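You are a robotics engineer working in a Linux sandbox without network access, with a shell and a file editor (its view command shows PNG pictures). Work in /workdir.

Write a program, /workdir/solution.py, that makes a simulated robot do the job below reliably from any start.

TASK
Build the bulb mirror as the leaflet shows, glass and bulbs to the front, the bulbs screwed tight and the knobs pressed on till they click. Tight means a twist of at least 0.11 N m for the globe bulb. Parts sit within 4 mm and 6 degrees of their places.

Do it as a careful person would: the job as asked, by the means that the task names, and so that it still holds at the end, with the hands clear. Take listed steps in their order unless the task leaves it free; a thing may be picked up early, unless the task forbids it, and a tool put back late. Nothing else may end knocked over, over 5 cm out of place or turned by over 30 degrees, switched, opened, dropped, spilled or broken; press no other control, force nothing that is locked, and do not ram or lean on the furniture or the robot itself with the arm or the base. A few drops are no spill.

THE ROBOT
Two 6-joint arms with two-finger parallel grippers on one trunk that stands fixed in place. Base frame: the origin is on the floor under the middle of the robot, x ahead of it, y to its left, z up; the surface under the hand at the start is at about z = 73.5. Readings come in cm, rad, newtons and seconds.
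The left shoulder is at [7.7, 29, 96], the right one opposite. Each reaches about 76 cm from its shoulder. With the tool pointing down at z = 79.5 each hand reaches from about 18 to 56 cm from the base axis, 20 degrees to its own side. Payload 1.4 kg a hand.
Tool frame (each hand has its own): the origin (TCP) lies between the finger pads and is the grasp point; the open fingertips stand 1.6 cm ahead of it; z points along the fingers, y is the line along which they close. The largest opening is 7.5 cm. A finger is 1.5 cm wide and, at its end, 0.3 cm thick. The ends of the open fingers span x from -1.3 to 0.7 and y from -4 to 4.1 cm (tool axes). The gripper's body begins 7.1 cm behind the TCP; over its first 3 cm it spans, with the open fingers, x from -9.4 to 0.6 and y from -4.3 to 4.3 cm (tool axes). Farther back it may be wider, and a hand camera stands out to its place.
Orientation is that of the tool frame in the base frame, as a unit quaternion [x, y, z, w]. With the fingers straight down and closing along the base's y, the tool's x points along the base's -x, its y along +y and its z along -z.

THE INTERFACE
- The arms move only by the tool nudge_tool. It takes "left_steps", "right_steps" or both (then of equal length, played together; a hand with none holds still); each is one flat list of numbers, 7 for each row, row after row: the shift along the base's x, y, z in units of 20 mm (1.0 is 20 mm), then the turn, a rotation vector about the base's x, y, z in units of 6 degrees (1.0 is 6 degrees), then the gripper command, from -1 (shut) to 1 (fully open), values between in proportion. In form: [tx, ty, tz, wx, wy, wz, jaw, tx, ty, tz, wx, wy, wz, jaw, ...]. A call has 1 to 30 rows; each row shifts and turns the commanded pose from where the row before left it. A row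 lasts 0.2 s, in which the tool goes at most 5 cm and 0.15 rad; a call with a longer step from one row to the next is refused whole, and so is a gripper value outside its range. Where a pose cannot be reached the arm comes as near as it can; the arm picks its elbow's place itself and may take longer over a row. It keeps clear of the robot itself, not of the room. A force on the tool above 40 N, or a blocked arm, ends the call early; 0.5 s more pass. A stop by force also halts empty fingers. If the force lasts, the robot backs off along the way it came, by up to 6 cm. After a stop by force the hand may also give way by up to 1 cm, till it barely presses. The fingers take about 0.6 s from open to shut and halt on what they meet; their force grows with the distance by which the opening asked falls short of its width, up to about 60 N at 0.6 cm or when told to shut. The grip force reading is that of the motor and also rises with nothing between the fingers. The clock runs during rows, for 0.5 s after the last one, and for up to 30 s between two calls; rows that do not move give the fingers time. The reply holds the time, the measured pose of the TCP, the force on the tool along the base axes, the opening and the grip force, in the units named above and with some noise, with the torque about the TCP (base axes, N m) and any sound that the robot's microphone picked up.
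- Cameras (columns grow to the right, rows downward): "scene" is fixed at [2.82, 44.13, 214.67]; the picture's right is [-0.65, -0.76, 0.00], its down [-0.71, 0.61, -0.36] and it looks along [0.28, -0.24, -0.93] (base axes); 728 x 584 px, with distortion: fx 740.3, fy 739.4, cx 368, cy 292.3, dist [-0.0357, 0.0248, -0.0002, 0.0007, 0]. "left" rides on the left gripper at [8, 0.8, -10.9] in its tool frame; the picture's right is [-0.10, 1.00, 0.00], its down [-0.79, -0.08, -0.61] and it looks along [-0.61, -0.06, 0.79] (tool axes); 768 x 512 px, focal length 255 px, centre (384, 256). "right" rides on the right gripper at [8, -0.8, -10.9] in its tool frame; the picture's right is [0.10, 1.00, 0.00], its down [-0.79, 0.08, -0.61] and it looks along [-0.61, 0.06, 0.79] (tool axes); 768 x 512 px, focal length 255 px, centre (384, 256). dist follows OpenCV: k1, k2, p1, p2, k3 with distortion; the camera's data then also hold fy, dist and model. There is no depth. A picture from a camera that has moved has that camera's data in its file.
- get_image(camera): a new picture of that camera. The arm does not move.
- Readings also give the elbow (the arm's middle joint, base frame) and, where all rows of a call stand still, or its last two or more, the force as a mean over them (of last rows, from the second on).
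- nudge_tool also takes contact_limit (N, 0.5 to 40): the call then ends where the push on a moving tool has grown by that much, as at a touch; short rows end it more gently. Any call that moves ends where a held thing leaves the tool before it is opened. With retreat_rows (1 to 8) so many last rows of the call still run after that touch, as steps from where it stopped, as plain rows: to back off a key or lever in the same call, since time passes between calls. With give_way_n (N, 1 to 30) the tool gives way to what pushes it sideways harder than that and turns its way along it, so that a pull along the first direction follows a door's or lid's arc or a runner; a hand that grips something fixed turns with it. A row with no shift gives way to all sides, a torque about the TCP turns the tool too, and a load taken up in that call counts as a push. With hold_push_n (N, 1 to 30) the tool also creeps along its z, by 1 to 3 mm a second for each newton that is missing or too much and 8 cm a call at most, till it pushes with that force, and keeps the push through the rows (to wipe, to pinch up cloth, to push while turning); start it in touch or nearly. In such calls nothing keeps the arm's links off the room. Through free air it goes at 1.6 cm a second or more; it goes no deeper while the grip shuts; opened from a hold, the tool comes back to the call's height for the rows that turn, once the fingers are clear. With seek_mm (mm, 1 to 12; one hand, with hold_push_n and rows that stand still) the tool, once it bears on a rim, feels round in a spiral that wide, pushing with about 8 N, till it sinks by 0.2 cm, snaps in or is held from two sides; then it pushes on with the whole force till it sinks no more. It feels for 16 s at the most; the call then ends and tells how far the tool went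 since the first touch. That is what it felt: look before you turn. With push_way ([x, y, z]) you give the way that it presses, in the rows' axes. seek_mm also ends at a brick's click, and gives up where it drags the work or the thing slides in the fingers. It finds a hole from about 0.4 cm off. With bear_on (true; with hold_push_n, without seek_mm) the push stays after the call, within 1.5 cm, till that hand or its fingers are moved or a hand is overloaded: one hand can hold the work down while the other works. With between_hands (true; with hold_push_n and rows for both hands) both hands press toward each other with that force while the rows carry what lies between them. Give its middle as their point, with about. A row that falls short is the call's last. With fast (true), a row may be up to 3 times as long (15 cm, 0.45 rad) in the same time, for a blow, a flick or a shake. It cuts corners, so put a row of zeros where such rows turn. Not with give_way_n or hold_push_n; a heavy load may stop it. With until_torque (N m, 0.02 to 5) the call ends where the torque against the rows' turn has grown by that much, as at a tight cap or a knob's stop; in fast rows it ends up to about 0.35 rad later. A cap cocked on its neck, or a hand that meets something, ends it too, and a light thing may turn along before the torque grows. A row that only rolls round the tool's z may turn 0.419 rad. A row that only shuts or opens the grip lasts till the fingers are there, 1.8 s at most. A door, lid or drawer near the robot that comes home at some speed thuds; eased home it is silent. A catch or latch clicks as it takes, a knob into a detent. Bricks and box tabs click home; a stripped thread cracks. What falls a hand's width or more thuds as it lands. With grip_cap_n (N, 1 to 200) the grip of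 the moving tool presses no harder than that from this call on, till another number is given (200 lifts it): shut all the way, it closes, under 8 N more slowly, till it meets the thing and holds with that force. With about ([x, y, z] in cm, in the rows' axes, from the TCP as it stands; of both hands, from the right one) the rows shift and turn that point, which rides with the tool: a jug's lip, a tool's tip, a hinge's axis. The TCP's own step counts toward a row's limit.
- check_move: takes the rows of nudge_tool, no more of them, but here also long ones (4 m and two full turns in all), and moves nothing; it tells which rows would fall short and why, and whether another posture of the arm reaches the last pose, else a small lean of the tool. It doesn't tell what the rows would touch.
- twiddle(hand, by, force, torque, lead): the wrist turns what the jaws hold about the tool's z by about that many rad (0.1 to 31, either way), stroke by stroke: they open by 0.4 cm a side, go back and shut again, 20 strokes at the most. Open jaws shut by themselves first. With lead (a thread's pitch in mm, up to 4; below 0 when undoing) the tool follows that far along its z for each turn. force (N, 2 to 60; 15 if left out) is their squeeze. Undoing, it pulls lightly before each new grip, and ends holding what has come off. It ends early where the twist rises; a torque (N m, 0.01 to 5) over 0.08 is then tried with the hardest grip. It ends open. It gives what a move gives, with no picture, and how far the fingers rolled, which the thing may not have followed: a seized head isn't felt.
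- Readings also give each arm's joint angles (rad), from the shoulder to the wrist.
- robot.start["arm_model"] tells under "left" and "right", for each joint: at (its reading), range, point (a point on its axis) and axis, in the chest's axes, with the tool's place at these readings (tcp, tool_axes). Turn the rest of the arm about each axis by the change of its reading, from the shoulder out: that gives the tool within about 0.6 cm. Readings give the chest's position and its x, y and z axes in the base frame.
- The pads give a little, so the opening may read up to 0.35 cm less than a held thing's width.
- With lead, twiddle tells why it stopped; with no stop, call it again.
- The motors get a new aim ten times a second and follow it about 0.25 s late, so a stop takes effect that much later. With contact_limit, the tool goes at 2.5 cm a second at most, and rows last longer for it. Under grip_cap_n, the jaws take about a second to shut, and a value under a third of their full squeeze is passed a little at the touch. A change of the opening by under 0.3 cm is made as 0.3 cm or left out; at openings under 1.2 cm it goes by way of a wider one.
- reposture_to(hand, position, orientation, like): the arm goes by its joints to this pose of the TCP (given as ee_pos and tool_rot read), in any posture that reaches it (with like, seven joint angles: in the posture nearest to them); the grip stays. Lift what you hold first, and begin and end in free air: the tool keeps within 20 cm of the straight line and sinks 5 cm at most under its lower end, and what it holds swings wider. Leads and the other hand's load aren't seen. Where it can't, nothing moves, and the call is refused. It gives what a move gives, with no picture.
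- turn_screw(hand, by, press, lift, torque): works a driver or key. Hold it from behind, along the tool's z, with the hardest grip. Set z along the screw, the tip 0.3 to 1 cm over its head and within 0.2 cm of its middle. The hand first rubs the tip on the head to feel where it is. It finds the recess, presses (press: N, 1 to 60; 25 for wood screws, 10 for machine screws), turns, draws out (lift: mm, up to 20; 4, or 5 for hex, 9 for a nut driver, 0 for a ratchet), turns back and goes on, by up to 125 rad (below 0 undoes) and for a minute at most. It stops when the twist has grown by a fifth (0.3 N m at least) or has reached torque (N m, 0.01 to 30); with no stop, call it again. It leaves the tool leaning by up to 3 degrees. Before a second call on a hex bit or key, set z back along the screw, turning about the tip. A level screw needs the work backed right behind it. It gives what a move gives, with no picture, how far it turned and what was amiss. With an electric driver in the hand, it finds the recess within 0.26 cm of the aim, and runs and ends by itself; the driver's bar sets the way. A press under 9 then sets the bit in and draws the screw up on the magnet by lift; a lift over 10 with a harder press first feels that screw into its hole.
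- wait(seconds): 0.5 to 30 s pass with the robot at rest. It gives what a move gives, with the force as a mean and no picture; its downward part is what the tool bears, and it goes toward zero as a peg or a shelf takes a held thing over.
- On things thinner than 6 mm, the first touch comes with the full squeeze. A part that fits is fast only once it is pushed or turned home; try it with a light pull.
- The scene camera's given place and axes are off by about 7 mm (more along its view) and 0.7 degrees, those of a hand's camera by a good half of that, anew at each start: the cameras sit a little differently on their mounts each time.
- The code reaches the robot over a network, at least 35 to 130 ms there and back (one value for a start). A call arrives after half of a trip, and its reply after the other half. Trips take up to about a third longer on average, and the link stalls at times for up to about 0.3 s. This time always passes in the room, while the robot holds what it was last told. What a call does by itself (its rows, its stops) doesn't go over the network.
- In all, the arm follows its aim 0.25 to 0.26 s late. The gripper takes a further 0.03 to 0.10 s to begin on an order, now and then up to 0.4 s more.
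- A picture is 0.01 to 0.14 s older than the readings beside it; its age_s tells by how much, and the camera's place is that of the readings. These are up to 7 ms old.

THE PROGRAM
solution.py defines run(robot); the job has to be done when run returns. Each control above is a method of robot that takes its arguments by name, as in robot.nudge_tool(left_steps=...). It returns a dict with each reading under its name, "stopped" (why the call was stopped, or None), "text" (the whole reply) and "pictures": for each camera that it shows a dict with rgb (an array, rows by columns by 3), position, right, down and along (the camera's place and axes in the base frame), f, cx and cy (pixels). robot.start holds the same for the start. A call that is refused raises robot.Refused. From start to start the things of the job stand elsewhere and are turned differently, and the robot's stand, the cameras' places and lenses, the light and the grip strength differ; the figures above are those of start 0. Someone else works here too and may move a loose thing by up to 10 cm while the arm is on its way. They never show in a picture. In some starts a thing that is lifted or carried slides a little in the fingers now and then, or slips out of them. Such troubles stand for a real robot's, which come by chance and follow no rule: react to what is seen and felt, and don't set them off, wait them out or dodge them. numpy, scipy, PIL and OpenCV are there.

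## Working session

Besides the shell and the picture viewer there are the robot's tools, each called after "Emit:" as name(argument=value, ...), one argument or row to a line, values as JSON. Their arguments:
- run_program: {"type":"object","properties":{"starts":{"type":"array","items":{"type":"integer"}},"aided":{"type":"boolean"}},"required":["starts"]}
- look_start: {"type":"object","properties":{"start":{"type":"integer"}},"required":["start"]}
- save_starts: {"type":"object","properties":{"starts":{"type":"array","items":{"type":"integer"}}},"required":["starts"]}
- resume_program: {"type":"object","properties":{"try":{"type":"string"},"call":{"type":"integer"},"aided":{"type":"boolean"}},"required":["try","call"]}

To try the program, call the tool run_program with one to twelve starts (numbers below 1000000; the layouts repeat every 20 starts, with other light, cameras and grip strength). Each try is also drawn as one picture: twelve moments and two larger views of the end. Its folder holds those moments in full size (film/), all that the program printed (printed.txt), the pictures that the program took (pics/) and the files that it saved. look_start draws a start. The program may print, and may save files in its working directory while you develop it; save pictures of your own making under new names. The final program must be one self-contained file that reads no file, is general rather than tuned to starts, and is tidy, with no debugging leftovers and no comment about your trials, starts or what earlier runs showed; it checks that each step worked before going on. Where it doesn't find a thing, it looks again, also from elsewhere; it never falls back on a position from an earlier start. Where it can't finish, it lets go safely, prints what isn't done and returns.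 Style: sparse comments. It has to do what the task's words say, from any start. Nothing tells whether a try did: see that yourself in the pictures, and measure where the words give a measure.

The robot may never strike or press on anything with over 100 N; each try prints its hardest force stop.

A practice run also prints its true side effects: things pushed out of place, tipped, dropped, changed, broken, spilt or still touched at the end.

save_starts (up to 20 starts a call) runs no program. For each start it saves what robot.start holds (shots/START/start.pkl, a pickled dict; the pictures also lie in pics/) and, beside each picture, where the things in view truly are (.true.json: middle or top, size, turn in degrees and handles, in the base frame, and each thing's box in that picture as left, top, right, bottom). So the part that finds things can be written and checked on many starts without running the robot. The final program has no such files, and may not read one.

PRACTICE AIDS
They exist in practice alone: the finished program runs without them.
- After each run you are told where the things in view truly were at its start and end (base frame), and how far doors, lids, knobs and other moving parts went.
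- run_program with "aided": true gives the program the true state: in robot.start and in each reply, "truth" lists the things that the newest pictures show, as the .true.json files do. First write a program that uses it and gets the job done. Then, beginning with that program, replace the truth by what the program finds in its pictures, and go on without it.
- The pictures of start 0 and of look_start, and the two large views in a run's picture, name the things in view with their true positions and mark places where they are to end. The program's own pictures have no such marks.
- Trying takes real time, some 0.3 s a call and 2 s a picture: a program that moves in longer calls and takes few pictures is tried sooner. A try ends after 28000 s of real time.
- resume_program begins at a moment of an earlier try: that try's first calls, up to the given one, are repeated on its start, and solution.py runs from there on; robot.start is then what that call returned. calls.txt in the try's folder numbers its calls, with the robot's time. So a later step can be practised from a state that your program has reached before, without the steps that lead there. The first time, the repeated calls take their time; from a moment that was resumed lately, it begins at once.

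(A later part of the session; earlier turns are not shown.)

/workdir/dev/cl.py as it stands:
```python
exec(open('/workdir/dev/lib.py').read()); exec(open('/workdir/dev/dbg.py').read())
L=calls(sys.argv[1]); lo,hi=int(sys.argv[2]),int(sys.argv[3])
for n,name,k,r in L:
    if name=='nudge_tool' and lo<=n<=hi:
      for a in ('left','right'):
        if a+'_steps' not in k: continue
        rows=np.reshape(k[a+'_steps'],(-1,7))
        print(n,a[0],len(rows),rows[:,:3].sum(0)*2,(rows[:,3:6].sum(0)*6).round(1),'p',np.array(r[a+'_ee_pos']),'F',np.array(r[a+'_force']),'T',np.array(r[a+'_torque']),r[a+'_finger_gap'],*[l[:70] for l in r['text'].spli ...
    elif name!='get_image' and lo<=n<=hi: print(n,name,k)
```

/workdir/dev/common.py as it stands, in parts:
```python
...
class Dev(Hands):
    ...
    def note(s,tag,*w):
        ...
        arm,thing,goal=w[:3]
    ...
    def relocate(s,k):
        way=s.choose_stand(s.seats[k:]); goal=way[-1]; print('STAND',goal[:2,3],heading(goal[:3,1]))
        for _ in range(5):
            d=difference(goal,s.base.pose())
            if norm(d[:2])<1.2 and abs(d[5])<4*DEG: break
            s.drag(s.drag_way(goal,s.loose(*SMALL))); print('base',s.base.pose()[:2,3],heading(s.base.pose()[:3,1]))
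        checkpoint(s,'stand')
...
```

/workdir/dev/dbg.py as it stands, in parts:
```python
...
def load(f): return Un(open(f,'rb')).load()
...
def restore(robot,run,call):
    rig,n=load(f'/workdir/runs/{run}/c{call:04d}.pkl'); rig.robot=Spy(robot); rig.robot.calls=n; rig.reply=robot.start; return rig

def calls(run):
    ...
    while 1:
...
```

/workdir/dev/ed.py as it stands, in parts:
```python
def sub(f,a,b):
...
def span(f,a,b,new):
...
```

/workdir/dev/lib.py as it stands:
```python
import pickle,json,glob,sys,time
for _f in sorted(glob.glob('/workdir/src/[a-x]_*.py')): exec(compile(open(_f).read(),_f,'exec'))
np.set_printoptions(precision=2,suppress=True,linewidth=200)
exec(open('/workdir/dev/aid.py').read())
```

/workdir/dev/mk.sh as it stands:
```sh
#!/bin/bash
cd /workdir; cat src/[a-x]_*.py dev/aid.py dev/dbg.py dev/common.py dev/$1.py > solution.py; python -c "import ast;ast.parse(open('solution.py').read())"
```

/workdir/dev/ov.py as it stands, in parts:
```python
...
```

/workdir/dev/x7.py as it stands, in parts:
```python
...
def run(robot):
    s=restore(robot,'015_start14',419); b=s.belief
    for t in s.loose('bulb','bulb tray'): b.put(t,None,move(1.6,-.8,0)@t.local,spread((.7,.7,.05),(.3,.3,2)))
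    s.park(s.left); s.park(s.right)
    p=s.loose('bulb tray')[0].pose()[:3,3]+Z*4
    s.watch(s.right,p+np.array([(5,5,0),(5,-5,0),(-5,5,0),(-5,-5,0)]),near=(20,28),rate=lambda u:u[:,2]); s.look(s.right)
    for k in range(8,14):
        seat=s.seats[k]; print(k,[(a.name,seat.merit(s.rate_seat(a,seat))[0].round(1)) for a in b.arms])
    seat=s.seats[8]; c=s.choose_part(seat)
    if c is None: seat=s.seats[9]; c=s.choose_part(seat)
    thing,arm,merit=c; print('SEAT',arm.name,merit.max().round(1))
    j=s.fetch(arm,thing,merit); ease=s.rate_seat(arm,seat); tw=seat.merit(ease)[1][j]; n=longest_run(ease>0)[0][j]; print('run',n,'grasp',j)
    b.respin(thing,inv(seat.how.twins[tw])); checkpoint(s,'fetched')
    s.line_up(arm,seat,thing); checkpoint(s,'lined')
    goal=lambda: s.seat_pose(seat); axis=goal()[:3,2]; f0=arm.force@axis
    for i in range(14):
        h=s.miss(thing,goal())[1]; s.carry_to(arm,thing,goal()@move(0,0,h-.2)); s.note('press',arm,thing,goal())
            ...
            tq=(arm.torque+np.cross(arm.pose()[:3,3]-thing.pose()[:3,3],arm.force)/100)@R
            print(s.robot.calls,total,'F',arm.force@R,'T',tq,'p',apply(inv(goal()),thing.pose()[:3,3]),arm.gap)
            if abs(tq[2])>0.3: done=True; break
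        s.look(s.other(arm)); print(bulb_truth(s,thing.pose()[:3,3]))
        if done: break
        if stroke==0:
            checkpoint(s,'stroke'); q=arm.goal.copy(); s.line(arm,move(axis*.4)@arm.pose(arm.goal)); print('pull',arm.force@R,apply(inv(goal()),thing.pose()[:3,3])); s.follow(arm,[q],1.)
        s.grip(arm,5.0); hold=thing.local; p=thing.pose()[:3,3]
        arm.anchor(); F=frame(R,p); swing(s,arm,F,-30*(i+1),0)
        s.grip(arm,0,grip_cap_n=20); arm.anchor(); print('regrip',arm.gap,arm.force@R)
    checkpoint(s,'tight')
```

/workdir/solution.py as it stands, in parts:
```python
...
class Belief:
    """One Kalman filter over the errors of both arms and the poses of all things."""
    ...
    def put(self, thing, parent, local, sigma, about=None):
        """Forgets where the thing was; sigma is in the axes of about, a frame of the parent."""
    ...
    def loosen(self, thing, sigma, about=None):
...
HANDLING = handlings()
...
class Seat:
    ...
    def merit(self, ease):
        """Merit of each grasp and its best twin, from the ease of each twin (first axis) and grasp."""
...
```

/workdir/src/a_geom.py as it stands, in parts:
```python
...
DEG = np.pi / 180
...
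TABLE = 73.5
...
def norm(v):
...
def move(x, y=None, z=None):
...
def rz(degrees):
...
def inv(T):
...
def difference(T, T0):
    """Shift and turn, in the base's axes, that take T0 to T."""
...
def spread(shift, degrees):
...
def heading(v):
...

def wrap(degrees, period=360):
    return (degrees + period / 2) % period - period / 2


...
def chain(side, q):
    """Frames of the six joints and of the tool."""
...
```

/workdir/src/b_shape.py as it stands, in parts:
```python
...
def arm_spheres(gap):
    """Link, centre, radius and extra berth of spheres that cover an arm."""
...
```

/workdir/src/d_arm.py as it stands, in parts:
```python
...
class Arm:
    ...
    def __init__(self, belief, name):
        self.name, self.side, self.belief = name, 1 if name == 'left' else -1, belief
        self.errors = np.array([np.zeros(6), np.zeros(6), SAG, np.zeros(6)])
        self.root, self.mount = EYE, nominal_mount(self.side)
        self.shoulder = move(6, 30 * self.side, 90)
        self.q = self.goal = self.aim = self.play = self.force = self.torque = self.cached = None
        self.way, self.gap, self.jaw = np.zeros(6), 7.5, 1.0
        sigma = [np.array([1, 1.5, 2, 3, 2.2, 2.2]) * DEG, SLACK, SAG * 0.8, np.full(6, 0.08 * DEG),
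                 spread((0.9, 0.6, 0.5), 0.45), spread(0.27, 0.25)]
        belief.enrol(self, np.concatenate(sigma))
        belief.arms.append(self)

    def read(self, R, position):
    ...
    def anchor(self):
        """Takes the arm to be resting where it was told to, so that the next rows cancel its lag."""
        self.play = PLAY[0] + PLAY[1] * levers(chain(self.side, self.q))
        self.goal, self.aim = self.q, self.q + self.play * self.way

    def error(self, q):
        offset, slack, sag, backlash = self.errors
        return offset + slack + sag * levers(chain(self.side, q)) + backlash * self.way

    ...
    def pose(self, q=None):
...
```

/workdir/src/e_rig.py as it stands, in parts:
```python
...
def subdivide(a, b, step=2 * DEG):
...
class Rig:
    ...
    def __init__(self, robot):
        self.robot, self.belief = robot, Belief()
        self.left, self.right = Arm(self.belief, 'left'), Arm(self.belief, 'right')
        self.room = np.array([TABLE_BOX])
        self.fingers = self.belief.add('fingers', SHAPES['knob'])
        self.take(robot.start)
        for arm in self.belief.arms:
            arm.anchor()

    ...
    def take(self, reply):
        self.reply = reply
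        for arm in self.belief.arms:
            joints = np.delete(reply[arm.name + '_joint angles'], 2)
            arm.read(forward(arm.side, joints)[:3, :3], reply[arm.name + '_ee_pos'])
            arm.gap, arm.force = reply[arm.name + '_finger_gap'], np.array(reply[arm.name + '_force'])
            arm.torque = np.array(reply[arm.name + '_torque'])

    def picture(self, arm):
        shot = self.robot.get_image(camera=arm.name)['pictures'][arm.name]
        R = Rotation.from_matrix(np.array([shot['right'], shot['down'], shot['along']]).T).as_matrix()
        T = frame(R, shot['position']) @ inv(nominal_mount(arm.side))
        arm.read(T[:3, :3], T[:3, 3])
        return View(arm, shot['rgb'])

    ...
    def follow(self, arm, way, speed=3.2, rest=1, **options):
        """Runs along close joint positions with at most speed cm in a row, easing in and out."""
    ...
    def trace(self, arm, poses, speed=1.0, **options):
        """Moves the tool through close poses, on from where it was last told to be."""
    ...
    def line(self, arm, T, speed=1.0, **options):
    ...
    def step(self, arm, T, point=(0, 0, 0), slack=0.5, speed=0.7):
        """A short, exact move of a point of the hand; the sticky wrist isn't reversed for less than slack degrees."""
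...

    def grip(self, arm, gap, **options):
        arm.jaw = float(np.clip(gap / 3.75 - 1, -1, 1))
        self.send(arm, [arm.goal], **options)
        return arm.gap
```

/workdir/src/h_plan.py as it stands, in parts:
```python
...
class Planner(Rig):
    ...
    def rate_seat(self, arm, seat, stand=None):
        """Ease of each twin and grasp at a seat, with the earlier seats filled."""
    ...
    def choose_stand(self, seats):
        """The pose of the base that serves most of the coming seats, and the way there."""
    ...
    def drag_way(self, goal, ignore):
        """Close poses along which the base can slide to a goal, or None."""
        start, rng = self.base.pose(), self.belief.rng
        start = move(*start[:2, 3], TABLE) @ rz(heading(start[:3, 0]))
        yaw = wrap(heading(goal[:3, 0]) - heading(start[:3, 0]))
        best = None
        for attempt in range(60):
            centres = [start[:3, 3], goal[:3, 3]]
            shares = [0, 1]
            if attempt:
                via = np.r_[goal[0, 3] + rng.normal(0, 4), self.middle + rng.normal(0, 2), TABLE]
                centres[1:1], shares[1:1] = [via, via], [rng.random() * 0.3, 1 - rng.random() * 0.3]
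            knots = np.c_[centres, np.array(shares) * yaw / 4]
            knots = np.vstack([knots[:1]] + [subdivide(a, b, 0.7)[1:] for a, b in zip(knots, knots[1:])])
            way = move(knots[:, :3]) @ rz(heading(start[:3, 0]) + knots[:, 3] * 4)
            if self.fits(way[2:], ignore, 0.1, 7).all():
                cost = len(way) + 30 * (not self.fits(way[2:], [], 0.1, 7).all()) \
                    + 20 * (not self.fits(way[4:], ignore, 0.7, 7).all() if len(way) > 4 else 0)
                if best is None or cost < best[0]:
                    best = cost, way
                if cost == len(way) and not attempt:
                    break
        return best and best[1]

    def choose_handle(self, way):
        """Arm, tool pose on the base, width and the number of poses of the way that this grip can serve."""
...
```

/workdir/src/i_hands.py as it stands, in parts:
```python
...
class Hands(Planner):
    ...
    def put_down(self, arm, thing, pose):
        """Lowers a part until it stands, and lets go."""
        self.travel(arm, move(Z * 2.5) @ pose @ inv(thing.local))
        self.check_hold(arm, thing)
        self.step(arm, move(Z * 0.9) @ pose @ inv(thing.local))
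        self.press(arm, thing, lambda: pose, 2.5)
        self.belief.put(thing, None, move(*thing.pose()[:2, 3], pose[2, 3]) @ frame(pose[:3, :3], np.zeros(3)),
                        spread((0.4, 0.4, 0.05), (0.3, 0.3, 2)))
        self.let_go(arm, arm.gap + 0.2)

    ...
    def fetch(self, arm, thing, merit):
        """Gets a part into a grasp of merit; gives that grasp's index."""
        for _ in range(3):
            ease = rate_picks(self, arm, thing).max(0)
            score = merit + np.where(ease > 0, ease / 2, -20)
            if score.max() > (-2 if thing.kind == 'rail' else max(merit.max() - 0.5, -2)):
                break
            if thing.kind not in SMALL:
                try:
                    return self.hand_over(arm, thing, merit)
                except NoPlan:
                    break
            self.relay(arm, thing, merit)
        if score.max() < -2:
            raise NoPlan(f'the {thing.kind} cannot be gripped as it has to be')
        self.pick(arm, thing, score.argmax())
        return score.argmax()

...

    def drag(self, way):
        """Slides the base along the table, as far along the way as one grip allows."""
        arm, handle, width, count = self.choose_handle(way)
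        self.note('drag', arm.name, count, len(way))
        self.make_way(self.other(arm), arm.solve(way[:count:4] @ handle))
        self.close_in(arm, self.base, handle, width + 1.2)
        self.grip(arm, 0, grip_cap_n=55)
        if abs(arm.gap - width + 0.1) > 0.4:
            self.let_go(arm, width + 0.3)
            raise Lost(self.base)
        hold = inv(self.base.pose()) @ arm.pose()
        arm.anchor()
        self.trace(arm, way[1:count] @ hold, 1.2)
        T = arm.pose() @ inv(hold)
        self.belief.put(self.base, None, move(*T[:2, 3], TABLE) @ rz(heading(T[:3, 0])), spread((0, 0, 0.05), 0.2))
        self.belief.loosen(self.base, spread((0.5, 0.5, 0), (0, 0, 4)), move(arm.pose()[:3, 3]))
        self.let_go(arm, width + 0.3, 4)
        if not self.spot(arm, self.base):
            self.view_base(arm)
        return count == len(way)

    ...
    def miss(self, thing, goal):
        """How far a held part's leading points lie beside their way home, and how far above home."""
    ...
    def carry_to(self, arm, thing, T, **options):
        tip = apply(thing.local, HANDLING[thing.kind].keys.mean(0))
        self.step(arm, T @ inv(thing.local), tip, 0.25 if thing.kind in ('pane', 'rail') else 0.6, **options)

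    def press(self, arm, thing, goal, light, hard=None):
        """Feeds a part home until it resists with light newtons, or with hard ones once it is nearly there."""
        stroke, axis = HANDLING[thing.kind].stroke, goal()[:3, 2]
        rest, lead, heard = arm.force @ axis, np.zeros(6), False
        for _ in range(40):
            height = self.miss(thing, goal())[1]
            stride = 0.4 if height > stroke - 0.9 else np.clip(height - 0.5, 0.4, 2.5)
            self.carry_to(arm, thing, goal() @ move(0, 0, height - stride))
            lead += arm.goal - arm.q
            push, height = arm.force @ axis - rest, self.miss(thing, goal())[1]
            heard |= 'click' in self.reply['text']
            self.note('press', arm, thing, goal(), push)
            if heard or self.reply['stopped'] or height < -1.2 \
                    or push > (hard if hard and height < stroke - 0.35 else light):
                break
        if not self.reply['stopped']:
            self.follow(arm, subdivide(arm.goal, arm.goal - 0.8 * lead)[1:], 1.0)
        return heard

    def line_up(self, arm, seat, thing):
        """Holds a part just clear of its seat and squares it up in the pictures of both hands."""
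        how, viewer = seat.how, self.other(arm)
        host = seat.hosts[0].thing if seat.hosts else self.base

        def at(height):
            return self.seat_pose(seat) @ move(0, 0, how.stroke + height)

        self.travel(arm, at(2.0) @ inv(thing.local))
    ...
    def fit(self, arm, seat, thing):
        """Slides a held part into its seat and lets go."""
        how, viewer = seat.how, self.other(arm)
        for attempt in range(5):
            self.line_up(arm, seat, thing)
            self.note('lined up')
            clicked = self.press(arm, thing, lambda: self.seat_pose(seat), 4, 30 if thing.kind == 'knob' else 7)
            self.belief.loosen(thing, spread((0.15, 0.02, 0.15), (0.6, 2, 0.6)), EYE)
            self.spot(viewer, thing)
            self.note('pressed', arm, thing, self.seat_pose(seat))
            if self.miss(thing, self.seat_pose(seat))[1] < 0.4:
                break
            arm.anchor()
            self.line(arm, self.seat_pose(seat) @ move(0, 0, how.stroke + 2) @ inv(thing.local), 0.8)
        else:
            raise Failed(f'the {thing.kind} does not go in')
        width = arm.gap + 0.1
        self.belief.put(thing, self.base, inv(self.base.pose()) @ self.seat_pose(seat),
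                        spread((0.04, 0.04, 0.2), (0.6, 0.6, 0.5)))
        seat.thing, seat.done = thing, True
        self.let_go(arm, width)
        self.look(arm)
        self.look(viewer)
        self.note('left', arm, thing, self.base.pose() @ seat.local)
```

```bash
cd /workdir; cat > /tmp/e.py <<'E'
exec(open('/workdir/dev/ed.py').read())
sub('src/d_arm.py',"""        self.goal, self.aim = self.q, self.q + self.play * self.way
""","""        if self.goal is not None:
            self.lead = self.lead + self.goal - self.q
        self.goal, self.aim = self.q, self.q + self.play * self.way
""")
sub('src/d_arm.py',"self.way, self.gap, self.jaw = np.zeros(6), 7.5, 1.0","self.way, self.lead, self.gap, self.jaw = np.zeros(6), np.zeros(6), 7.5, 1.0")
sub('src/e_rig.py',"""                arm.anchor()
                return False""","""                arm.brace()
                return False""")
sub('src/d_arm.py',"""    def error(self, q):""","""    def brace(self):
        \"\"\"From here on, what the arm falls short by is taken to be a push on something.\"\"\"
        self.anchor()
        self.lead = np.zeros(6)

    def error(self, q):""")
sub('src/e_rig.py',"""    def grip(self, arm, gap, **options):""","""    def relax(self, arm):
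        \"\"\"Takes back the push that has built up since the arm was braced.\"\"\"
        arm.anchor()
        self.follow(arm, subdivide(arm.goal, arm.goal - 0.85 * arm.lead)[1:], 1.0)
        arm.brace()

    def grip(self, arm, gap, **options):""")
sub('src/e_rig.py',"""        self.reply = reply
""","""        self.reply = reply
        self.sounds += [line for line in reply.get('text', '').split('\\n') if line.startswith('heard')]
""")
sub('src/e_rig.py',"self.robot, self.belief = robot, Belief()","self.robot, self.belief, self.sounds = robot, Belief(), []")
span('src/i_hands.py',"        hold = inv(self.base.pose()) @ arm.pose()","        self.belief.loosen(self.base","""        hold = inv(self.base.pose()) @ arm.pose()
        self.belief.put(self.base, None, self.haul(arm, hold, way[1:count]), spread((0, 0, 0.05), 0.2))
""")
sub('src/i_hands.py',"""    def drag(self, way):""","""    def haul(self, arm, hold, way):
        \"\"\"Slides what the hand grips along the table, making up for the arm's give; gives where it ends.\"\"\"
        arm.brace()
        rest = arm.force[2]
        for poses in np.array_split(way, len(way) // 5 + 1) + [way[-1:]] * 4:
            here = level(arm.pose() @ inv(hold))
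            left = difference(way[-1], here)
            if norm(left[:2]) < 0.35 and abs(left[5]) < 1.5 * DEG or norm(arm.force) > 24:
                break
            lift = move(Z * np.clip((arm.force[2] - rest + 1) / 25, -0.15, 0.3))
            arm.anchor()
            moved = self.trace(arm, lift @ poses @ inv(here) @ arm.pose(), 1.2)
            self.note('haul', left, arm.force, arm.torque, arm.gap)
            if not moved:
                break
        self.relax(arm)
        return level(arm.pose() @ inv(hold))

    def drag(self, way):""")
sub('src/a_geom.py',"""def wrap(degrees""","""def level(T):
    return move(*T[:2, 3], TABLE) @ rz(heading(T[:3, 0]))


def wrap(degrees""")
sub('src/h_plan.py',"""        start, rng = self.base.pose(), self.belief.rng
        start = move(*start[:2, 3], TABLE) @ rz(heading(start[:3, 0]))
""","""        start, rng = level(self.base.pose()), self.belief.rng
""")
span('src/i_hands.py',"        stroke, axis = HANDLING[thing.kind].stroke, goal()[:3, 2]","    def line_up","""        stroke, axis = HANDLING[thing.kind].stroke, goal()[:3, 2]
        rest, push, stiffness, self.sounds = arm.force @ axis, 0, 15, []
        arm.brace()
        for _ in range(40):
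            height = self.miss(thing, goal())[1]
            limit = hard if hard and height < stroke - 0.35 else light
            if push > limit or height < -1.2:
                break
            stride = 0.35 if height > stroke - 0.9 else np.clip(height - 0.5, 0.3, 2.5)
            if push > 4:
                stride = np.clip(min(limit + 2 - push, 7) / stiffness, 0.12, 0.4)
            moved = self.carry_to(arm, thing, goal() @ move(0, 0, height - stride))
            stiffness = max(15, 0.7 * stiffness, (arm.force @ axis - rest - push) / stride)
            push = arm.force @ axis - rest
            self.note('press', arm, thing, goal(), push)
            if self.heard('snap', 'click') or not moved:
                break
        self.relax(arm)

""")
sub('src/i_hands.py',"        self.step(arm, T @ inv(thing.local), tip,","        return self.step(arm, T @ inv(thing.local), tip,")
sub('src/e_rig.py',"""    def picture(self, arm):""","""    def heard(self, *sounds):
        return any(sound in line for sound in sounds for line in self.sounds)

    def picture(self, arm):""")
sub('src/i_hands.py',"clicked = self.press(","self.press(")
sub('dev/dbg.py',"rig.reply=robot.start; return rig","rig.reply=robot.start; rig.sounds=[]\n    for a in rig.belief.arms: a.lead=getattr(a,'lead',np.zeros(6))\n    return rig")
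sub('dev/x7.py',"""    for k in range(8,14):
        seat=s.seats[k]; print(k,[(a.name,seat.merit(s.rate_seat(a,seat))[0].round(1)) for a in b.arms])
""","""    s.relocate(8)
    for k in range(8,14):
        seat=s.seats[k]; print(k,[(a.name,seat.merit(s.rate_seat(a,seat))[0].round(1)) for a in b.arms])
""")
sub('dev/common.py',"for _ in range(5):\n            d=","for _ in range(3):\n            d=")
E
python /tmp/e.py; dev/mk.sh x7; cat > /tmp/a.py <<'E'
exec(open('/workdir/solution.py').read())
s,n=load('/workdir/runs/015_start14/c0419.pkl')
t=time.time(); way=s.choose_stand(s.seats[8:]); print(way[-1][:2,3],heading(way[-1][:3,1]),len(way),time.time()-t)
print(s.choose_handle(way)[0].name,s.choose_handle(way)[1:])
E
python /tmp/a.py
```

```text
[45.31 -0.83] -9.213864076586628e-15 15 0.44530177116394043
right (array([[-0.64,  0.  , -0.77, 11.04],
       [-0.  ,  1.  ,  0.  ,  2.2 ],
       [ 0.77,  0.  , -0.64, 11.4 ],
       [ 0.  ,  0.  ,  0.  ,  1.  ]]), np.float64(3.0), 15)
```

Emit:
resume_program(
  try="015_start14",
  call=419,
  aided=true,
)

```text
start 14: the program ran to its end; ended at 773 s after 72 calls; force stops 0; side effects: none; picture: runs/017_start14/film.png
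truly, at the start (base frame, cm): mirror base middle [36.0, -4.3, 75.5], turned -87.0 degrees; mirror post middle [39.7, 28.5, 76.0], turned -91.0 degrees; mirror post middle [39.5, 20.8, 76.0], turned -91.0 degrees; mirror top rail middle [39.2, 36.4, 76.0], turned -1.0 degrees; gold finial middle [23.9, 33.1, 75.5], turned -91.0 degrees; gold finial middle [23.4, 28.7, 75.5], turned 94.0 degrees; mirror pane middle [46.8, -34.9, 82.1], turned -92.0 degrees; globe bulb middle [30.1, -27.0, 77.3], turned -92.0 degrees; globe bulb middle [29.8, -34.4, 77.3], turned -92.0 degrees; globe bulb middle [29.6, -41.8, 77.3], turned -92.0 degrees; globe bulb middle [37.6, -27.3, 77.3], turned -92.0 degrees; globe bulb middle [37.3, -34.7, 77.3], turned -92.0 degrees; globe bulb middle [37.1, -42.0, 77.3], turned -92.0 degrees; control knob middle [23.5, -30.2, 74.8], turned -92.0 degrees; control knob middle [23.2, -38.2, 74.8], turned -92.0 degrees; bulb tray middle [35.3, -34.6, 74.8], turned -92.0 degrees
truly, at the end (base frame, cm): mirror base middle [44.4, -0.8, 75.5], turned -88.0 degrees; mirror post middle [46.3, -11.2, 85.8], turned -88.0 degrees; mirror post middle [45.5, 9.8, 85.8], turned -87.0 degrees; mirror top rail middle [45.9, -0.7, 94.3], turned -88.0 degrees; gold finial middle [47.0, -11.2, 97.7], turned 122.0 degrees; gold finial middle [46.2, 9.8, 97.7], turned -75.0 degrees; mirror pane middle [47.0, -0.7, 84.4], turned -88.0 degrees; globe bulb middle [41.1, 5.7, 79.1], turned -3.0 degrees; globe bulb middle [31.4, -35.1, 77.3], turned -93.0 degrees; globe bulb middle [31.1, -42.6, 77.3], turned -94.0 degrees; globe bulb middle [40.2, -28.3, 77.2], turned -94.0 degrees; globe bulb middle [39.9, -35.9, 77.2], turned -95.0 degrees; globe bulb middle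 [38.5, -42.9, 77.3], turned -93.0 degrees; control knob middle [41.2, 3.0, 77.5], turned -43.0 degrees; control knob middle [41.5, -4.8, 77.5], turned 136.0 degrees; frame parts tray middle [36.8, 28.8, 74.3], turned -91.0 degrees
.89] [ 0.  -0.   0.4] sd [0.6 0.8 0.5] F [-0.24 -0.1   0.69] gap 3.78
press 478 d [0.03 0.01 0.88] [ 0.  -0.   0.4] sd [0.7 0.8 0.5] F [-0.07  0.39  1.4 ] gap 3.78
press 479 d [0.03 0.01 0.88] [ 0.  -0.   0.4] sd [0.7 0.9 0.5] F [-0.44 -0.    0.68] gap 3.78
press 480 d [0.03 0.02 0.88] [ 0.  -0.   0.4] sd [0.7 0.9 0.5] F [0.01 0.69 1.71] gap 3.78
press 481 d [0.03 0.02 0.88] [ 0.  -0.   0.4] sd [0.7 0.9 0.5] F [-0.04  0.2   0.7 ] gap 3.78
press 482 d [0.03 0.02 0.88] [ 0.  -0.   0.4] sd [0.7 0.9 0.5] F [-0.38 -0.4  -0.32] gap 3.78
press 483 d [0.03 0.02 0.88] [ 0.  -0.   0.4] sd [0.7 0.9 0.5] F [-0.23 -1.2   0.58] gap 3.78
  look 484 l po0.53/0/0 po0.69/1/0 ra0.38/0/0 pa0.36/1/0 kn0.76/1/0 ba0.74/0/0 bu0.52/1/1 fr0.70/0/0
{'centre': [40.6, 9.6, 81.0], 'yaw': -87.0, 'tilt': 90, 'foot_top_z': [78.4, 83.6]}
in 484 d [-0.01  0.02  0.89] [-0.1 -0.3  0.4] sd [0.3 0.8 0.3] F [-0.23 -1.2   0.58] gap 3.78
checkpoint in 484 t 763.8
   !485 None right hand out of reach, approached as far as the arm can: row 1 (row 1: the arm would meet the other arm; short by 0.4 cm and 0.017 rad)
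485 30 F [ 0.75 -0.6   0.94] T [0.03 0.04 0.  ] p [0.04 0.02 0.9 ] 3.78
   !486 None right hand out of reach, approached as far as the arm can: row 7 (row 7: the arm would meet the other arm; short by 0.1 cm and 0.052 rad)
486 60 F [-0.14  0.2   0.69] T [ 0.02 -0.    0.03] p [0.05 0.03 0.9 ] 3.78
   !487 None right hand out of reach, approached as far as the arm can: row 9 (row 9: the arm would meet the other arm; short by 0.0 cm and 0.052 rad)
487 90 F [0.39 0.1  0.22] T [ 0.01 -0.01  0.01] p [0.05 0.03 0.9 ] 3.78
  look 488 l po0.55/1/0 po0.68/1/0 ra0.37/0/0 pa0.38/1/0 kn0.81/1/0 ba0.71/0/0 bu0.54/1/1 fr0.77/0/0
{'centre': [40.6, 9.6, 81.0], 'yaw': -87.0, 'tilt': 90, 'foot_top_z': [78.4, 83.6]}
checkpoint stroke 488 t 769.1
pull [ 0.95 -0.31  1.05] [ 0.04 -0.01  1.15]
Traceback (most recent call last):
  File "solution.py", line 1945, in run
    try: f(robot)
         ~^^^^^^^
  File "solution.py", line 1991, in run
    arm.anchor(); F=frame(R,p); swing(s,arm,F,-30*(i+1),0)
                                ~~~~~^^^^^^^^^^^^^^^^^^^^^
  File "solution.py", line 1956, in swing
    return s.trace(arm,F@rz(-angle*u)@move(0,0,-adv*u)@inv(F)@T0,1.5,**o)
           ~~~~~~~^^^^^^^^^^^^^^^^^^^^^^^^^^^^^^^^^^^^^^^^^^^^^^^^^^^^^^^
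  File "solution.py", line 1043, in trace
    raise Blocked(f'a move lies out of the {arm.name} arm\'s reach')
<run_path>.Blocked: a move lies out of the right arm's reach
```

```bash
cd /workdir; cut -c1-190 runs/017_start14/printed.txt | head -70; python dev/ov.py 017_start14 2 1 - 484 488r
```

```text
  look 424 r po0.81/1/1 kn0.97/1/1 ba0.79/2/0 kn0.93/0/1 bu0.48/2/10 bu0.92/2/11 bu0.59/1/12 bu0.83/1/15 bu0.83/2/10 bu0.85/0/13
STAND [45.31 -0.83] -9.213864076586628e-15
drag right 15 15
  look 427 r po0.74/1/1 ra0.71/1/1 kn0.89/1/0 kn0.93/0/0 ba0.78/1/0 fr0.89/1/0 bu0.90/1/1
  look 429 r po0.78/1/1 ra0.69/2/1 kn0.93/1/0 kn0.90/0/0 ba0.83/1/0 bu0.92/0/1 fr0.90/0/0
haul [ 9.31  2.07  0.    0.    0.   -0.07] [-11.6  -7.5   7.1] [-0.37  0.25  0.79] 2.96
haul [ 8.72  1.63  0.    0.    0.   -0.08] [-11.   -1.9   0.5] [0.06 0.25 1.13] 2.96
haul [ 2.65  0.28  0.    0.    0.   -0.03] [-9.3 -3.6  3.5] [-0.23  0.4   1.11] 2.96
haul [ 0.55 -0.15  0.    0.    0.    0.  ] [-11.4   0.1   0. ] [0.25 0.41 1.11] 2.96
  look 440 r po0.75/2/9 ra0.84/2/1 kn0.91/1/1 bu0.84/2/1 fr0.82/1/1 bu0.64/1/1 ba0.78/2/1
base [44.37 -0.78] 2.581586395938244
checkpoint stand 440 t 695.8
8 [('left', array([-10.2,  -9.8,  -9.4,  -9. ,  -9.4,   0.6,   0.4])), ('right', array([-10.2,  -9.8,  -9.4,  -9. ,  -9.4,   0.8,   0.3]))]
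9 [('left', array([-10.2,  -9.8,  -9.4,  -9. ,  -9.4,   0.7,   0.3])), ('right', array([-10.2,  -9.8,  -9.4,  -9. ,  -9.4,   0.6,   0.5]))]
10 [('left', array([-10.2,  -9.8,  -9.4,  -9. ,   1.2,   0.9,   0.7])), ('right', array([-10.2,  -9.8,  -9.4,   1.2,   1.5,   1. ,   0.4]))]
11 [('left', array([-10.2,  -9.8,  -9.4,   1.5,   1.5,   0.9,   0.3])), ('right', array([-10.2,  -9.8,  -9.4,  -9. ,   1.1,   1. ,   0.7]))]
12 [('left', array([-10.2,  -9.8,  -9.4,   1.8,   1.5,   1. ,   0.7])), ('right', array([-10.2,  -9.8,   1. ,   1.8,   1.5,   1. ,   0.7]))]
13 [('left', array([-10.2,  -9.8,  -9.4,   1.8,   1.5,   0.9,   0.2])), ('right', array([-10.2,  -9.8,  -9.4,   1.8,   1.5,   0.9,   0.4]))]
SEAT right 0.8
  look 443 r po0.62/2/2 pa0.56/1/1 kn0.90/1/1 kn0.87/1/0 bu0.56/3/1 ba0.71/2/0 bu0.88/1/1 bu0.64/1/1 bu0.93/1/1 bu0.84/1/1 bu0.73/1/12
  look 445 r po0.64/0/1 pa0.90/0/1 kn0.91/1/1 kn0.88/1/0 ba0.83/1/0 bu0.60/1/1 bu0.88/0/1 bu0.67/1/1 bu0.94/1/1 bu0.86/1/1 bu0.72/1/1
grasp bulb 446 [ 0.08 -0.08 -0.02] [ 0.36  0.05 -0.58]
  look 450 r po0.67/1/1 pa0.90/0/1 kn0.91/1/1 kn0.89/0/0 ba0.84/1/0 bu0.65/2/1 bu0.63/0/1 bu0.95/1/1 bu0.92/1/1 bu0.88/0/1 bu0.80/0/1 bu0.81/0/2
run 8 grasp 5
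checkpoint fetched 450 t 710.7
  look 452 r po0.68/2/1 ra0.75/3/1 pa0.87/1/1 kn0.76/2/1 ba0.26/1/0 bu0.88/1/1
   !454 None left hand out of reach, approached as far as the arm can: row 23 (row 23: the arm would meet the other arm; short by 0.6 cm and 0.035 rad)
   !455 None left hand out of reach, approached as far as the arm can: row 1 (row 1: the arm would meet the other arm; short by 0.6 cm and 0.035 rad)
   !456 None left hand out of reach, approached as far as the arm can: row 1 (row 1: the arm would meet the other arm; short by 0.7 cm and 0.035 rad)
   !457 None left hand out of reach, approached as far as the arm can: row 1 (row 1: the arm would meet the other arm; short by 0.7 cm and 0.035 rad)
   !458 None left hand out of reach, approached as far as the arm can: row 19 (row 19: the arm would meet the other arm; short by 0.6 cm and 0.052 rad)
   !459 None left hand out of reach, approached as far as the arm can: row 1 (row 1: the arm would meet the other arm; short by 0.4 cm and 0.035 rad)
   !460 None left hand out of reach, approached as far as the arm can: row 1 (row 1: the arm would meet the other arm; short by 0.5 cm and 0.052 rad)
   !461 None left hand out of reach, approached as far as the arm can: row 1 (row 1: the arm would meet the other arm; short by 0.5 cm and 0.052 rad)
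   !462 None left hand out of reach, approached as far as the arm can: row 18 (row 18: the arm would meet the other arm; short by 0.5 cm and 0.052 rad)
   !463 None left hand out of reach, approached as far as the arm can: row 2 (row 2: the arm would meet the other arm; short by 0.6 cm and 0.07 rad)
   !464 None left hand out of reach, approached as far as the arm can: row 1 (row 1: the arm would meet the other arm; short by 0.3 cm and 0.035 rad)
   !465 None left hand out of reach, approached as far as the arm can: row 2 (row 2: the arm would meet the other arm; short by 0.7 cm and 0.052 rad)
seen 465 d [-0.06  0.47  2.53] [ 0.  -0.1 -0.3] sd [1.8 1.  0.8] F [-0.66 -0.49 -0.74] gap 3.78
  look 467 r po0.69/2/1 ra0.60/3/0 pa0.76/1/1 kn0.77/2/1 ba0.21/1/0 bu0.91/0/0
  look 468 l po0.52/2/2 po0.70/3/1 ra0.63/0/1 pa0.46/1/0 kn0.85/1/0 ba0.77/1/0 fr0.77/0/1 bu0.63/1/1
near 469 d [0.07 0.03 1.8 ] [ 0.3 -0.2  0.1] sd [0.4 0.6 0.4] F [2.97 0.9  0.56] gap 3.78
checkpoint lined 469 t 748.0
press 470 d [ 0.04 -0.03  1.62] [ 0.3 -0.4  0.1] sd [0.5 0.7 0.4] F [2.56 1.   0.74] gap 3.78
press 471 d [ 0.13 -0.09  1.51] [ 0.5 -0.2  0.2] sd [0.5 0.8 0.4] F [-0.39 -1.4  -0.13] gap 3.78
press 472 d [0.03 0.06 1.43] [0.1 0.  0.6] sd [0.6 0.8 0.4] F [ 0.19 -1.9   0.3 ] gap 3.78
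press 473 d [-0.06  0.14  1.15] [ 0.1 -0.1 -0.6] sd [0.6 0.8 0.5] F [ 1.31  0.3  -0.13] gap 3.78
press 474 d [-0.   -0.15  1.01] [0.  0.  0.1] sd [0.6 0.8 0.5] F [2.92 0.69 1.66] gap 3.78
press 475 d [ 0.04 -0.04  0.89] [-0.   0.   0.4] sd [0.6 0.8 0.5] F [-0.74  0.19  0.76] gap 3.78
press 476 d [ 0.04 -0.01  0.89] [-0.   0.   0.4] sd [0.6 0.8 0.5] F [ 0.65 -0.61  0.93] gap 3.78
press 477 d [0.03 0.   0.89] [ 0.  -0.   0.4] sd [0.6 0.8 0.5] F [-0.24 -0.1   0.69] gap 3.78
press 478 d [0.03 0.01 0.88] [ 0.  -0.   0.4] sd [0.7 0.8 0.5] F [-0.07  0.39  1.4 ] gap 3.78
press 479 d [0.03 0.01 0.88] [ 0.  -0.   0.4] sd [0.7 0.9 0.5] F [-0.44 -0.    0.68] gap 3.78
press 480 d [0.03 0.02 0.88] [ 0.  -0.   0.4] sd [0.7 0.9 0.5] F [0.01 0.69 1.71] gap 3.78
press 481 d [0.03 0.02 0.88] [ 0.  -0.   0.4] sd [0.7 0.9 0.5] F [-0.04  0.2   0.7 ] gap 3.78
press 482 d [0.03 0.02 0.88] [ 0.  -0.   0.4] sd [0.7 0.9 0.5] F [-0.38 -0.4  -0.32] gap 3.78
press 483 d [0.03 0.02 0.88] [ 0.  -0.   0.4] sd [0.7 0.9 0.5] F [-0.23 -1.2   0.58] gap 3.78
  look 484 l po0.53/0/0 po0.69/1/0 ra0.38/0/0 pa0.36/1/0 kn0.76/1/0 ba0.74/0/0 bu0.52/1/1 fr0.70/0/0
{'centre': [40.6, 9.6, 81.0], 'yaw': -87.0, 'tilt': 90, 'foot_top_z': [78.4, 83.6]}
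in 484 d [-0.01  0.02  0.89] [-0.1 -0.3  0.4] sd [0.3 0.8 0.3] F [-0.23 -1.2   0.58] gap 3.78
checkpoint in 484 t 763.8
   !485 None right hand out of reach, approached as far as the arm can: row 1 (row 1: the arm would meet the other arm; short by 0.4 cm and 0.017 rad)
485 30 F [ 0.75 -0.6   0.94] T [0.03 0.04 0.  ] p [0.04 0.02 0.9 ] 3.78
   !486 None right hand out of reach, approached as far as the arm can: row 7 (row 7: the arm would meet the other arm; short by 0.1 cm and 0.052 rad)
486 60 F [-0.14  0.2   0.69] T [ 0.02 -0.    0.03] p [0.05 0.03 0.9 ] 3.78
   !487 None right hand out of reach, approached as far as the arm can: row 9 (row 9: the arm would meet the other arm; short by 0.0 cm and 0.052 rad)
487 90 F [0.39 0.1  0.22] T [ 0.01 -0.01  0.01] p [0.05 0.03 0.9 ] 3.78
  look 488 l po0.55/1/0 po0.68/1/0 ra0.37/0/0 pa0.38/1/0 kn0.81/1/0 ba0.71/0/0 bu0.54/1/1 fr0.77/0/0
{'centre': [40.6, 9.6, 81.0], 'yaw': -87.0, 'tilt': 90, 'foot_top_z': [78.4, 83.6]}
checkpoint stroke 488 t 769.1
```

View /workdir/runs/017_start14/film.png

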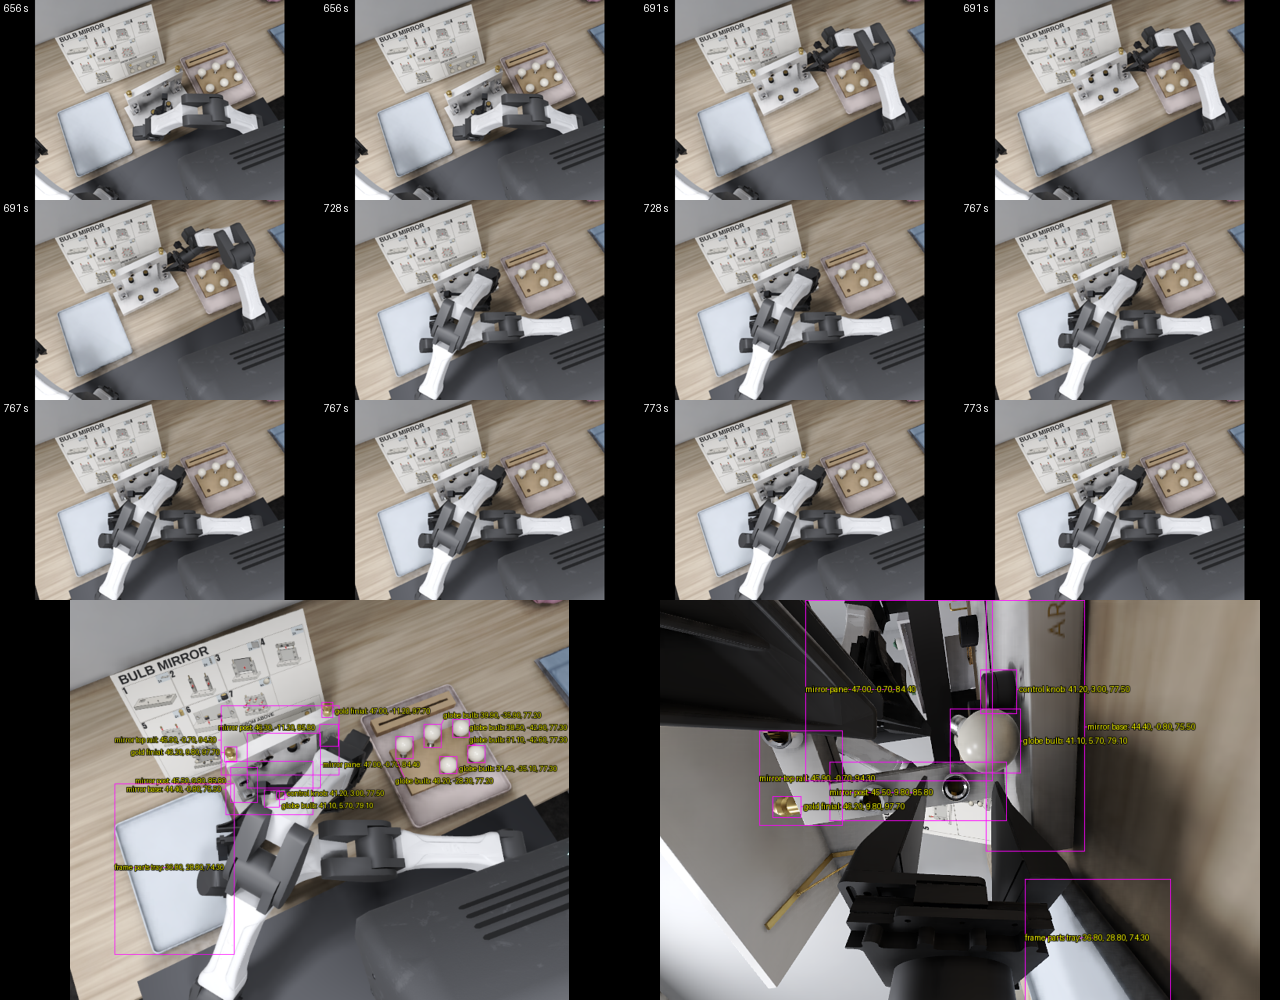

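```bash
cd /workdir; cat > /tmp/a.py <<'E'
exec(open('/workdir/dev/lib.py').read()); exec(open('/workdir/dev/dbg.py').read())
def gaps(r):
    S=[]
    for n,sd in(('left',1),('right',-1)):
        q=np.delete(r[n+'_joint angles'],2); C=chain(sd,q); t=arm_spheres(r[n+'_finger_gap']); T=C[t[:,0].astype(int)]
        S.append(((T[:,:3,:3]@t[:,1:4,None])[...,0]+T[:,:3,3],t))
    D=cdist(S[0][0],S[1][0])-S[0][1][:,4][:,None]-S[1][1][:,4]
    o=np.dstack(np.unravel_index(np.argsort(D.ravel()),D.shape))[0][:2]
    return [(D[i,j].round(1),S[0][1][i,:5].tolist(),S[1][1][j,:5].tolist()) for i,j in o]
for run in ('017_start14','015_start14','015_start9'):
  for n,name,k,r in calls(run):
    if name=='nudge_tool':
        g=gaps(r); bad='other arm' in r['text']
        if bad or (g[0][0]<3.0 and run[2]=='5' and n%3==0): print(run,n,bad,g[0])
E
python /tmp/a.py | cut -c1-130 | head -70; python dev/cl.py 015_start9 88 100 | cut -c1-220
```

```text
017_start14 454 True (np.float64(3.9), [2.0, 14.0, 0.0, 6.0, 3.5], [2.0, 2.0, 0.0, 6.0, 3.5])
017_start14 455 True (np.float64(3.9), [2.0, 14.0, 0.0, 6.0, 3.5], [2.0, 2.0, 0.0, 6.0, 3.5])
017_start14 456 True (np.float64(3.9), [2.0, 14.0, 0.0, 6.0, 3.5], [2.0, 2.0, 0.0, 6.0, 3.5])
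017_start14 457 True (np.float64(3.9), [2.0, 14.0, 0.0, 6.0, 3.5], [2.0, 2.0, 0.0, 6.0, 3.5])
017_start14 458 True (np.float64(1.3), [6.0, 8.9, 0.0, -12.4, 2.3], [2.0, 8.0, 0.0, 6.0, 3.5])
017_start14 459 True (np.float64(1.3), [6.0, 8.9, 0.0, -12.4, 2.3], [2.0, 8.0, 0.0, 6.0, 3.5])
017_start14 460 True (np.float64(1.3), [6.0, 8.9, 0.0, -12.4, 2.3], [2.0, 8.0, 0.0, 6.0, 3.5])
017_start14 461 True (np.float64(1.3), [6.0, 8.9, 0.0, -12.4, 2.3], [2.0, 8.0, 0.0, 6.0, 3.5])
017_start14 462 True (np.float64(3.1), [2.0, 14.0, 0.0, 6.0, 3.5], [2.0, 2.0, 0.0, 6.0, 3.5])
017_start14 463 True (np.float64(3.1), [2.0, 14.0, 0.0, 6.0, 3.5], [2.0, 2.0, 0.0, 6.0, 3.5])
017_start14 464 True (np.float64(3.1), [2.0, 14.0, 0.0, 6.0, 3.5], [2.0, 2.0, 0.0, 6.0, 3.5])
017_start14 465 True (np.float64(3.1), [2.0, 14.0, 0.0, 6.0, 3.5], [2.0, 2.0, 0.0, 6.0, 3.5])
017_start14 485 True (np.float64(2.8), [2.0, 14.0, 0.0, 6.0, 3.5], [2.0, 2.0, 0.0, 6.0, 3.5])
017_start14 486 True (np.float64(2.8), [2.0, 14.0, 0.0, 6.0, 3.5], [2.0, 2.0, 0.0, 6.0, 3.5])
017_start14 487 True (np.float64(2.8), [2.0, 14.0, 0.0, 6.0, 3.5], [2.0, 2.0, 0.0, 6.0, 3.5])
015_start14 180 False (np.float64(1.5), [6.0, -8.4, 1.375, -6.2, 1.2], [6.0, 8.9, 0.0, -12.4, 2.3])
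015_start9 93 False (np.float64(0.5), [6.0, -1.8, -2.0149999999999997, 0.5, 0.24], [6.0, 0.5, -3.0, 1.4, 0.2])
015_start9 96 False (np.float64(0.2), [6.0, -1.1, -1.9749999999999999, 1.4, 0.2], [6.0, 0.5, -2.99, 1.4, 0.2])
015_start9 99 False (np.float64(2.0), [6.0, -8.4, 3.4799999999999995, -6.2, 1.2], [6.0, 8.9, 0.0, -12.4, 2.3])
015_start9 105 False (np.float64(2.8), [6.0, -0.9, -2.8, -8.4, 1.8], [6.0, -1.1, 1.9749999999999999, 1.4, 0.2])
015_start9 111 False (np.float64(2.8), [6.0, -0.9, -2.8, -8.4, 1.8], [6.0, -1.1, 1.9749999999999999, 1.4, 0.2])
015_start9 114 False (np.float64(2.9), [6.0, -0.9, -2.8, -8.4, 1.8], [6.0, -1.1, 1.9749999999999999, 1.4, 0.2])
88 l 22 [ -4.25 -50.81  12.23] [  2.2   0.9 -94.1] p [41.81 -6.4  91.86] F [-0.1  0.9 -1.9] T [-0.02  0.02  0.02] 3.55 
90 r 1 [0. 0. 0.] [0. 0. 0.] p [ 26.97 -41.81 104.18] F [ 0.6  0.9 -2. ] T [-0.01 -0.02 -0.01] 5.6 
91 r 19 [ 15.71  30.77 -10.56] [ 69.8  40.5 -43.7] p [ 42.49 -11.07  93.54] F [-0.1 -0.1  0.3] T [-0.04  0.03  0.03] 5.6 
93 r 6 [-0.26  1.15 -1.04] [0.9 0.2 0.8] p [42.21 -9.79 92.52] F [-1.4 -0.5  1.7] T [-0.15  0.02 -0.03] 5.6 
95 r 8 [-0.24  2.24 -1.64] [0.8 0.4 0.4] p [42.12 -7.89 90.77] F [-2.5 -4.4  2.9] T [-0.41 -0.04 -0.04] 5.58 
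96 r 7 [-0.46  1.89 -0.75] [4.5 1.4 1.3] p [41.91 -6.2  89.56] F [-0.4 -8.2  3.1] T [-0.51 -0.05 -0.05] 5.58 
97 r 1 [0. 0. 0.] [0. 0. 0.] p [41.79 -6.1  89.49] F [-1.9 -7.3  3. ] T [-0.55 -0.11 -0.04] 3.55 {'grip_cap_n': 55}
98 l 1 [0. 0. 0.] [0. 0. 0.] p [41.19 -4.46 90.84] F [-1.1  5.1 -0.9] T [0.07 0.01 0.04] 4.59 
99 l 7 [-0.27  2.08  3.86] [-0.4 -0.4  0.1] p [41.41 -4.24 95.47] F [ 1.1 -1.2  0.1] T [ 0.03 -0.02  0.03] 4.56 
```

```bash
cd /workdir; grep -A3 "look 8[79]\|look 9[24]" runs/015_start9/printed.txt | head -12| cut -c1-150; python dev/ov.py 015_start9 3 1.2 184,60,584,420 89 92 94
```

```text
  look 87 l po0.59/2/2 fr0.79/1/1 ra0.73/2/1 po0.60/2/8
  look 89 l po0.68/1/1 bu0.48/2/2 pa0.57/1/1 bu0.57/1/0
  look 92 r po0.74/2/3 bu0.71/1/1 ba0.76/3/1 pa0.75/2/1 bu0.37/1/0
  look 94 r po0.65/2/1 bu0.69/1/0 ba0.86/1/0 pa0.82/1/1
grasp post 96 [-0.64  0.35 -1.49] [-1.59 -5.39  0.27]
  look 100 r ba0.86/1/1 po0.72/1/0 pa0.86/1/1 fr0.76/0/0 po0.66/4/3
checkpoint fetched 100 t 150.8
```

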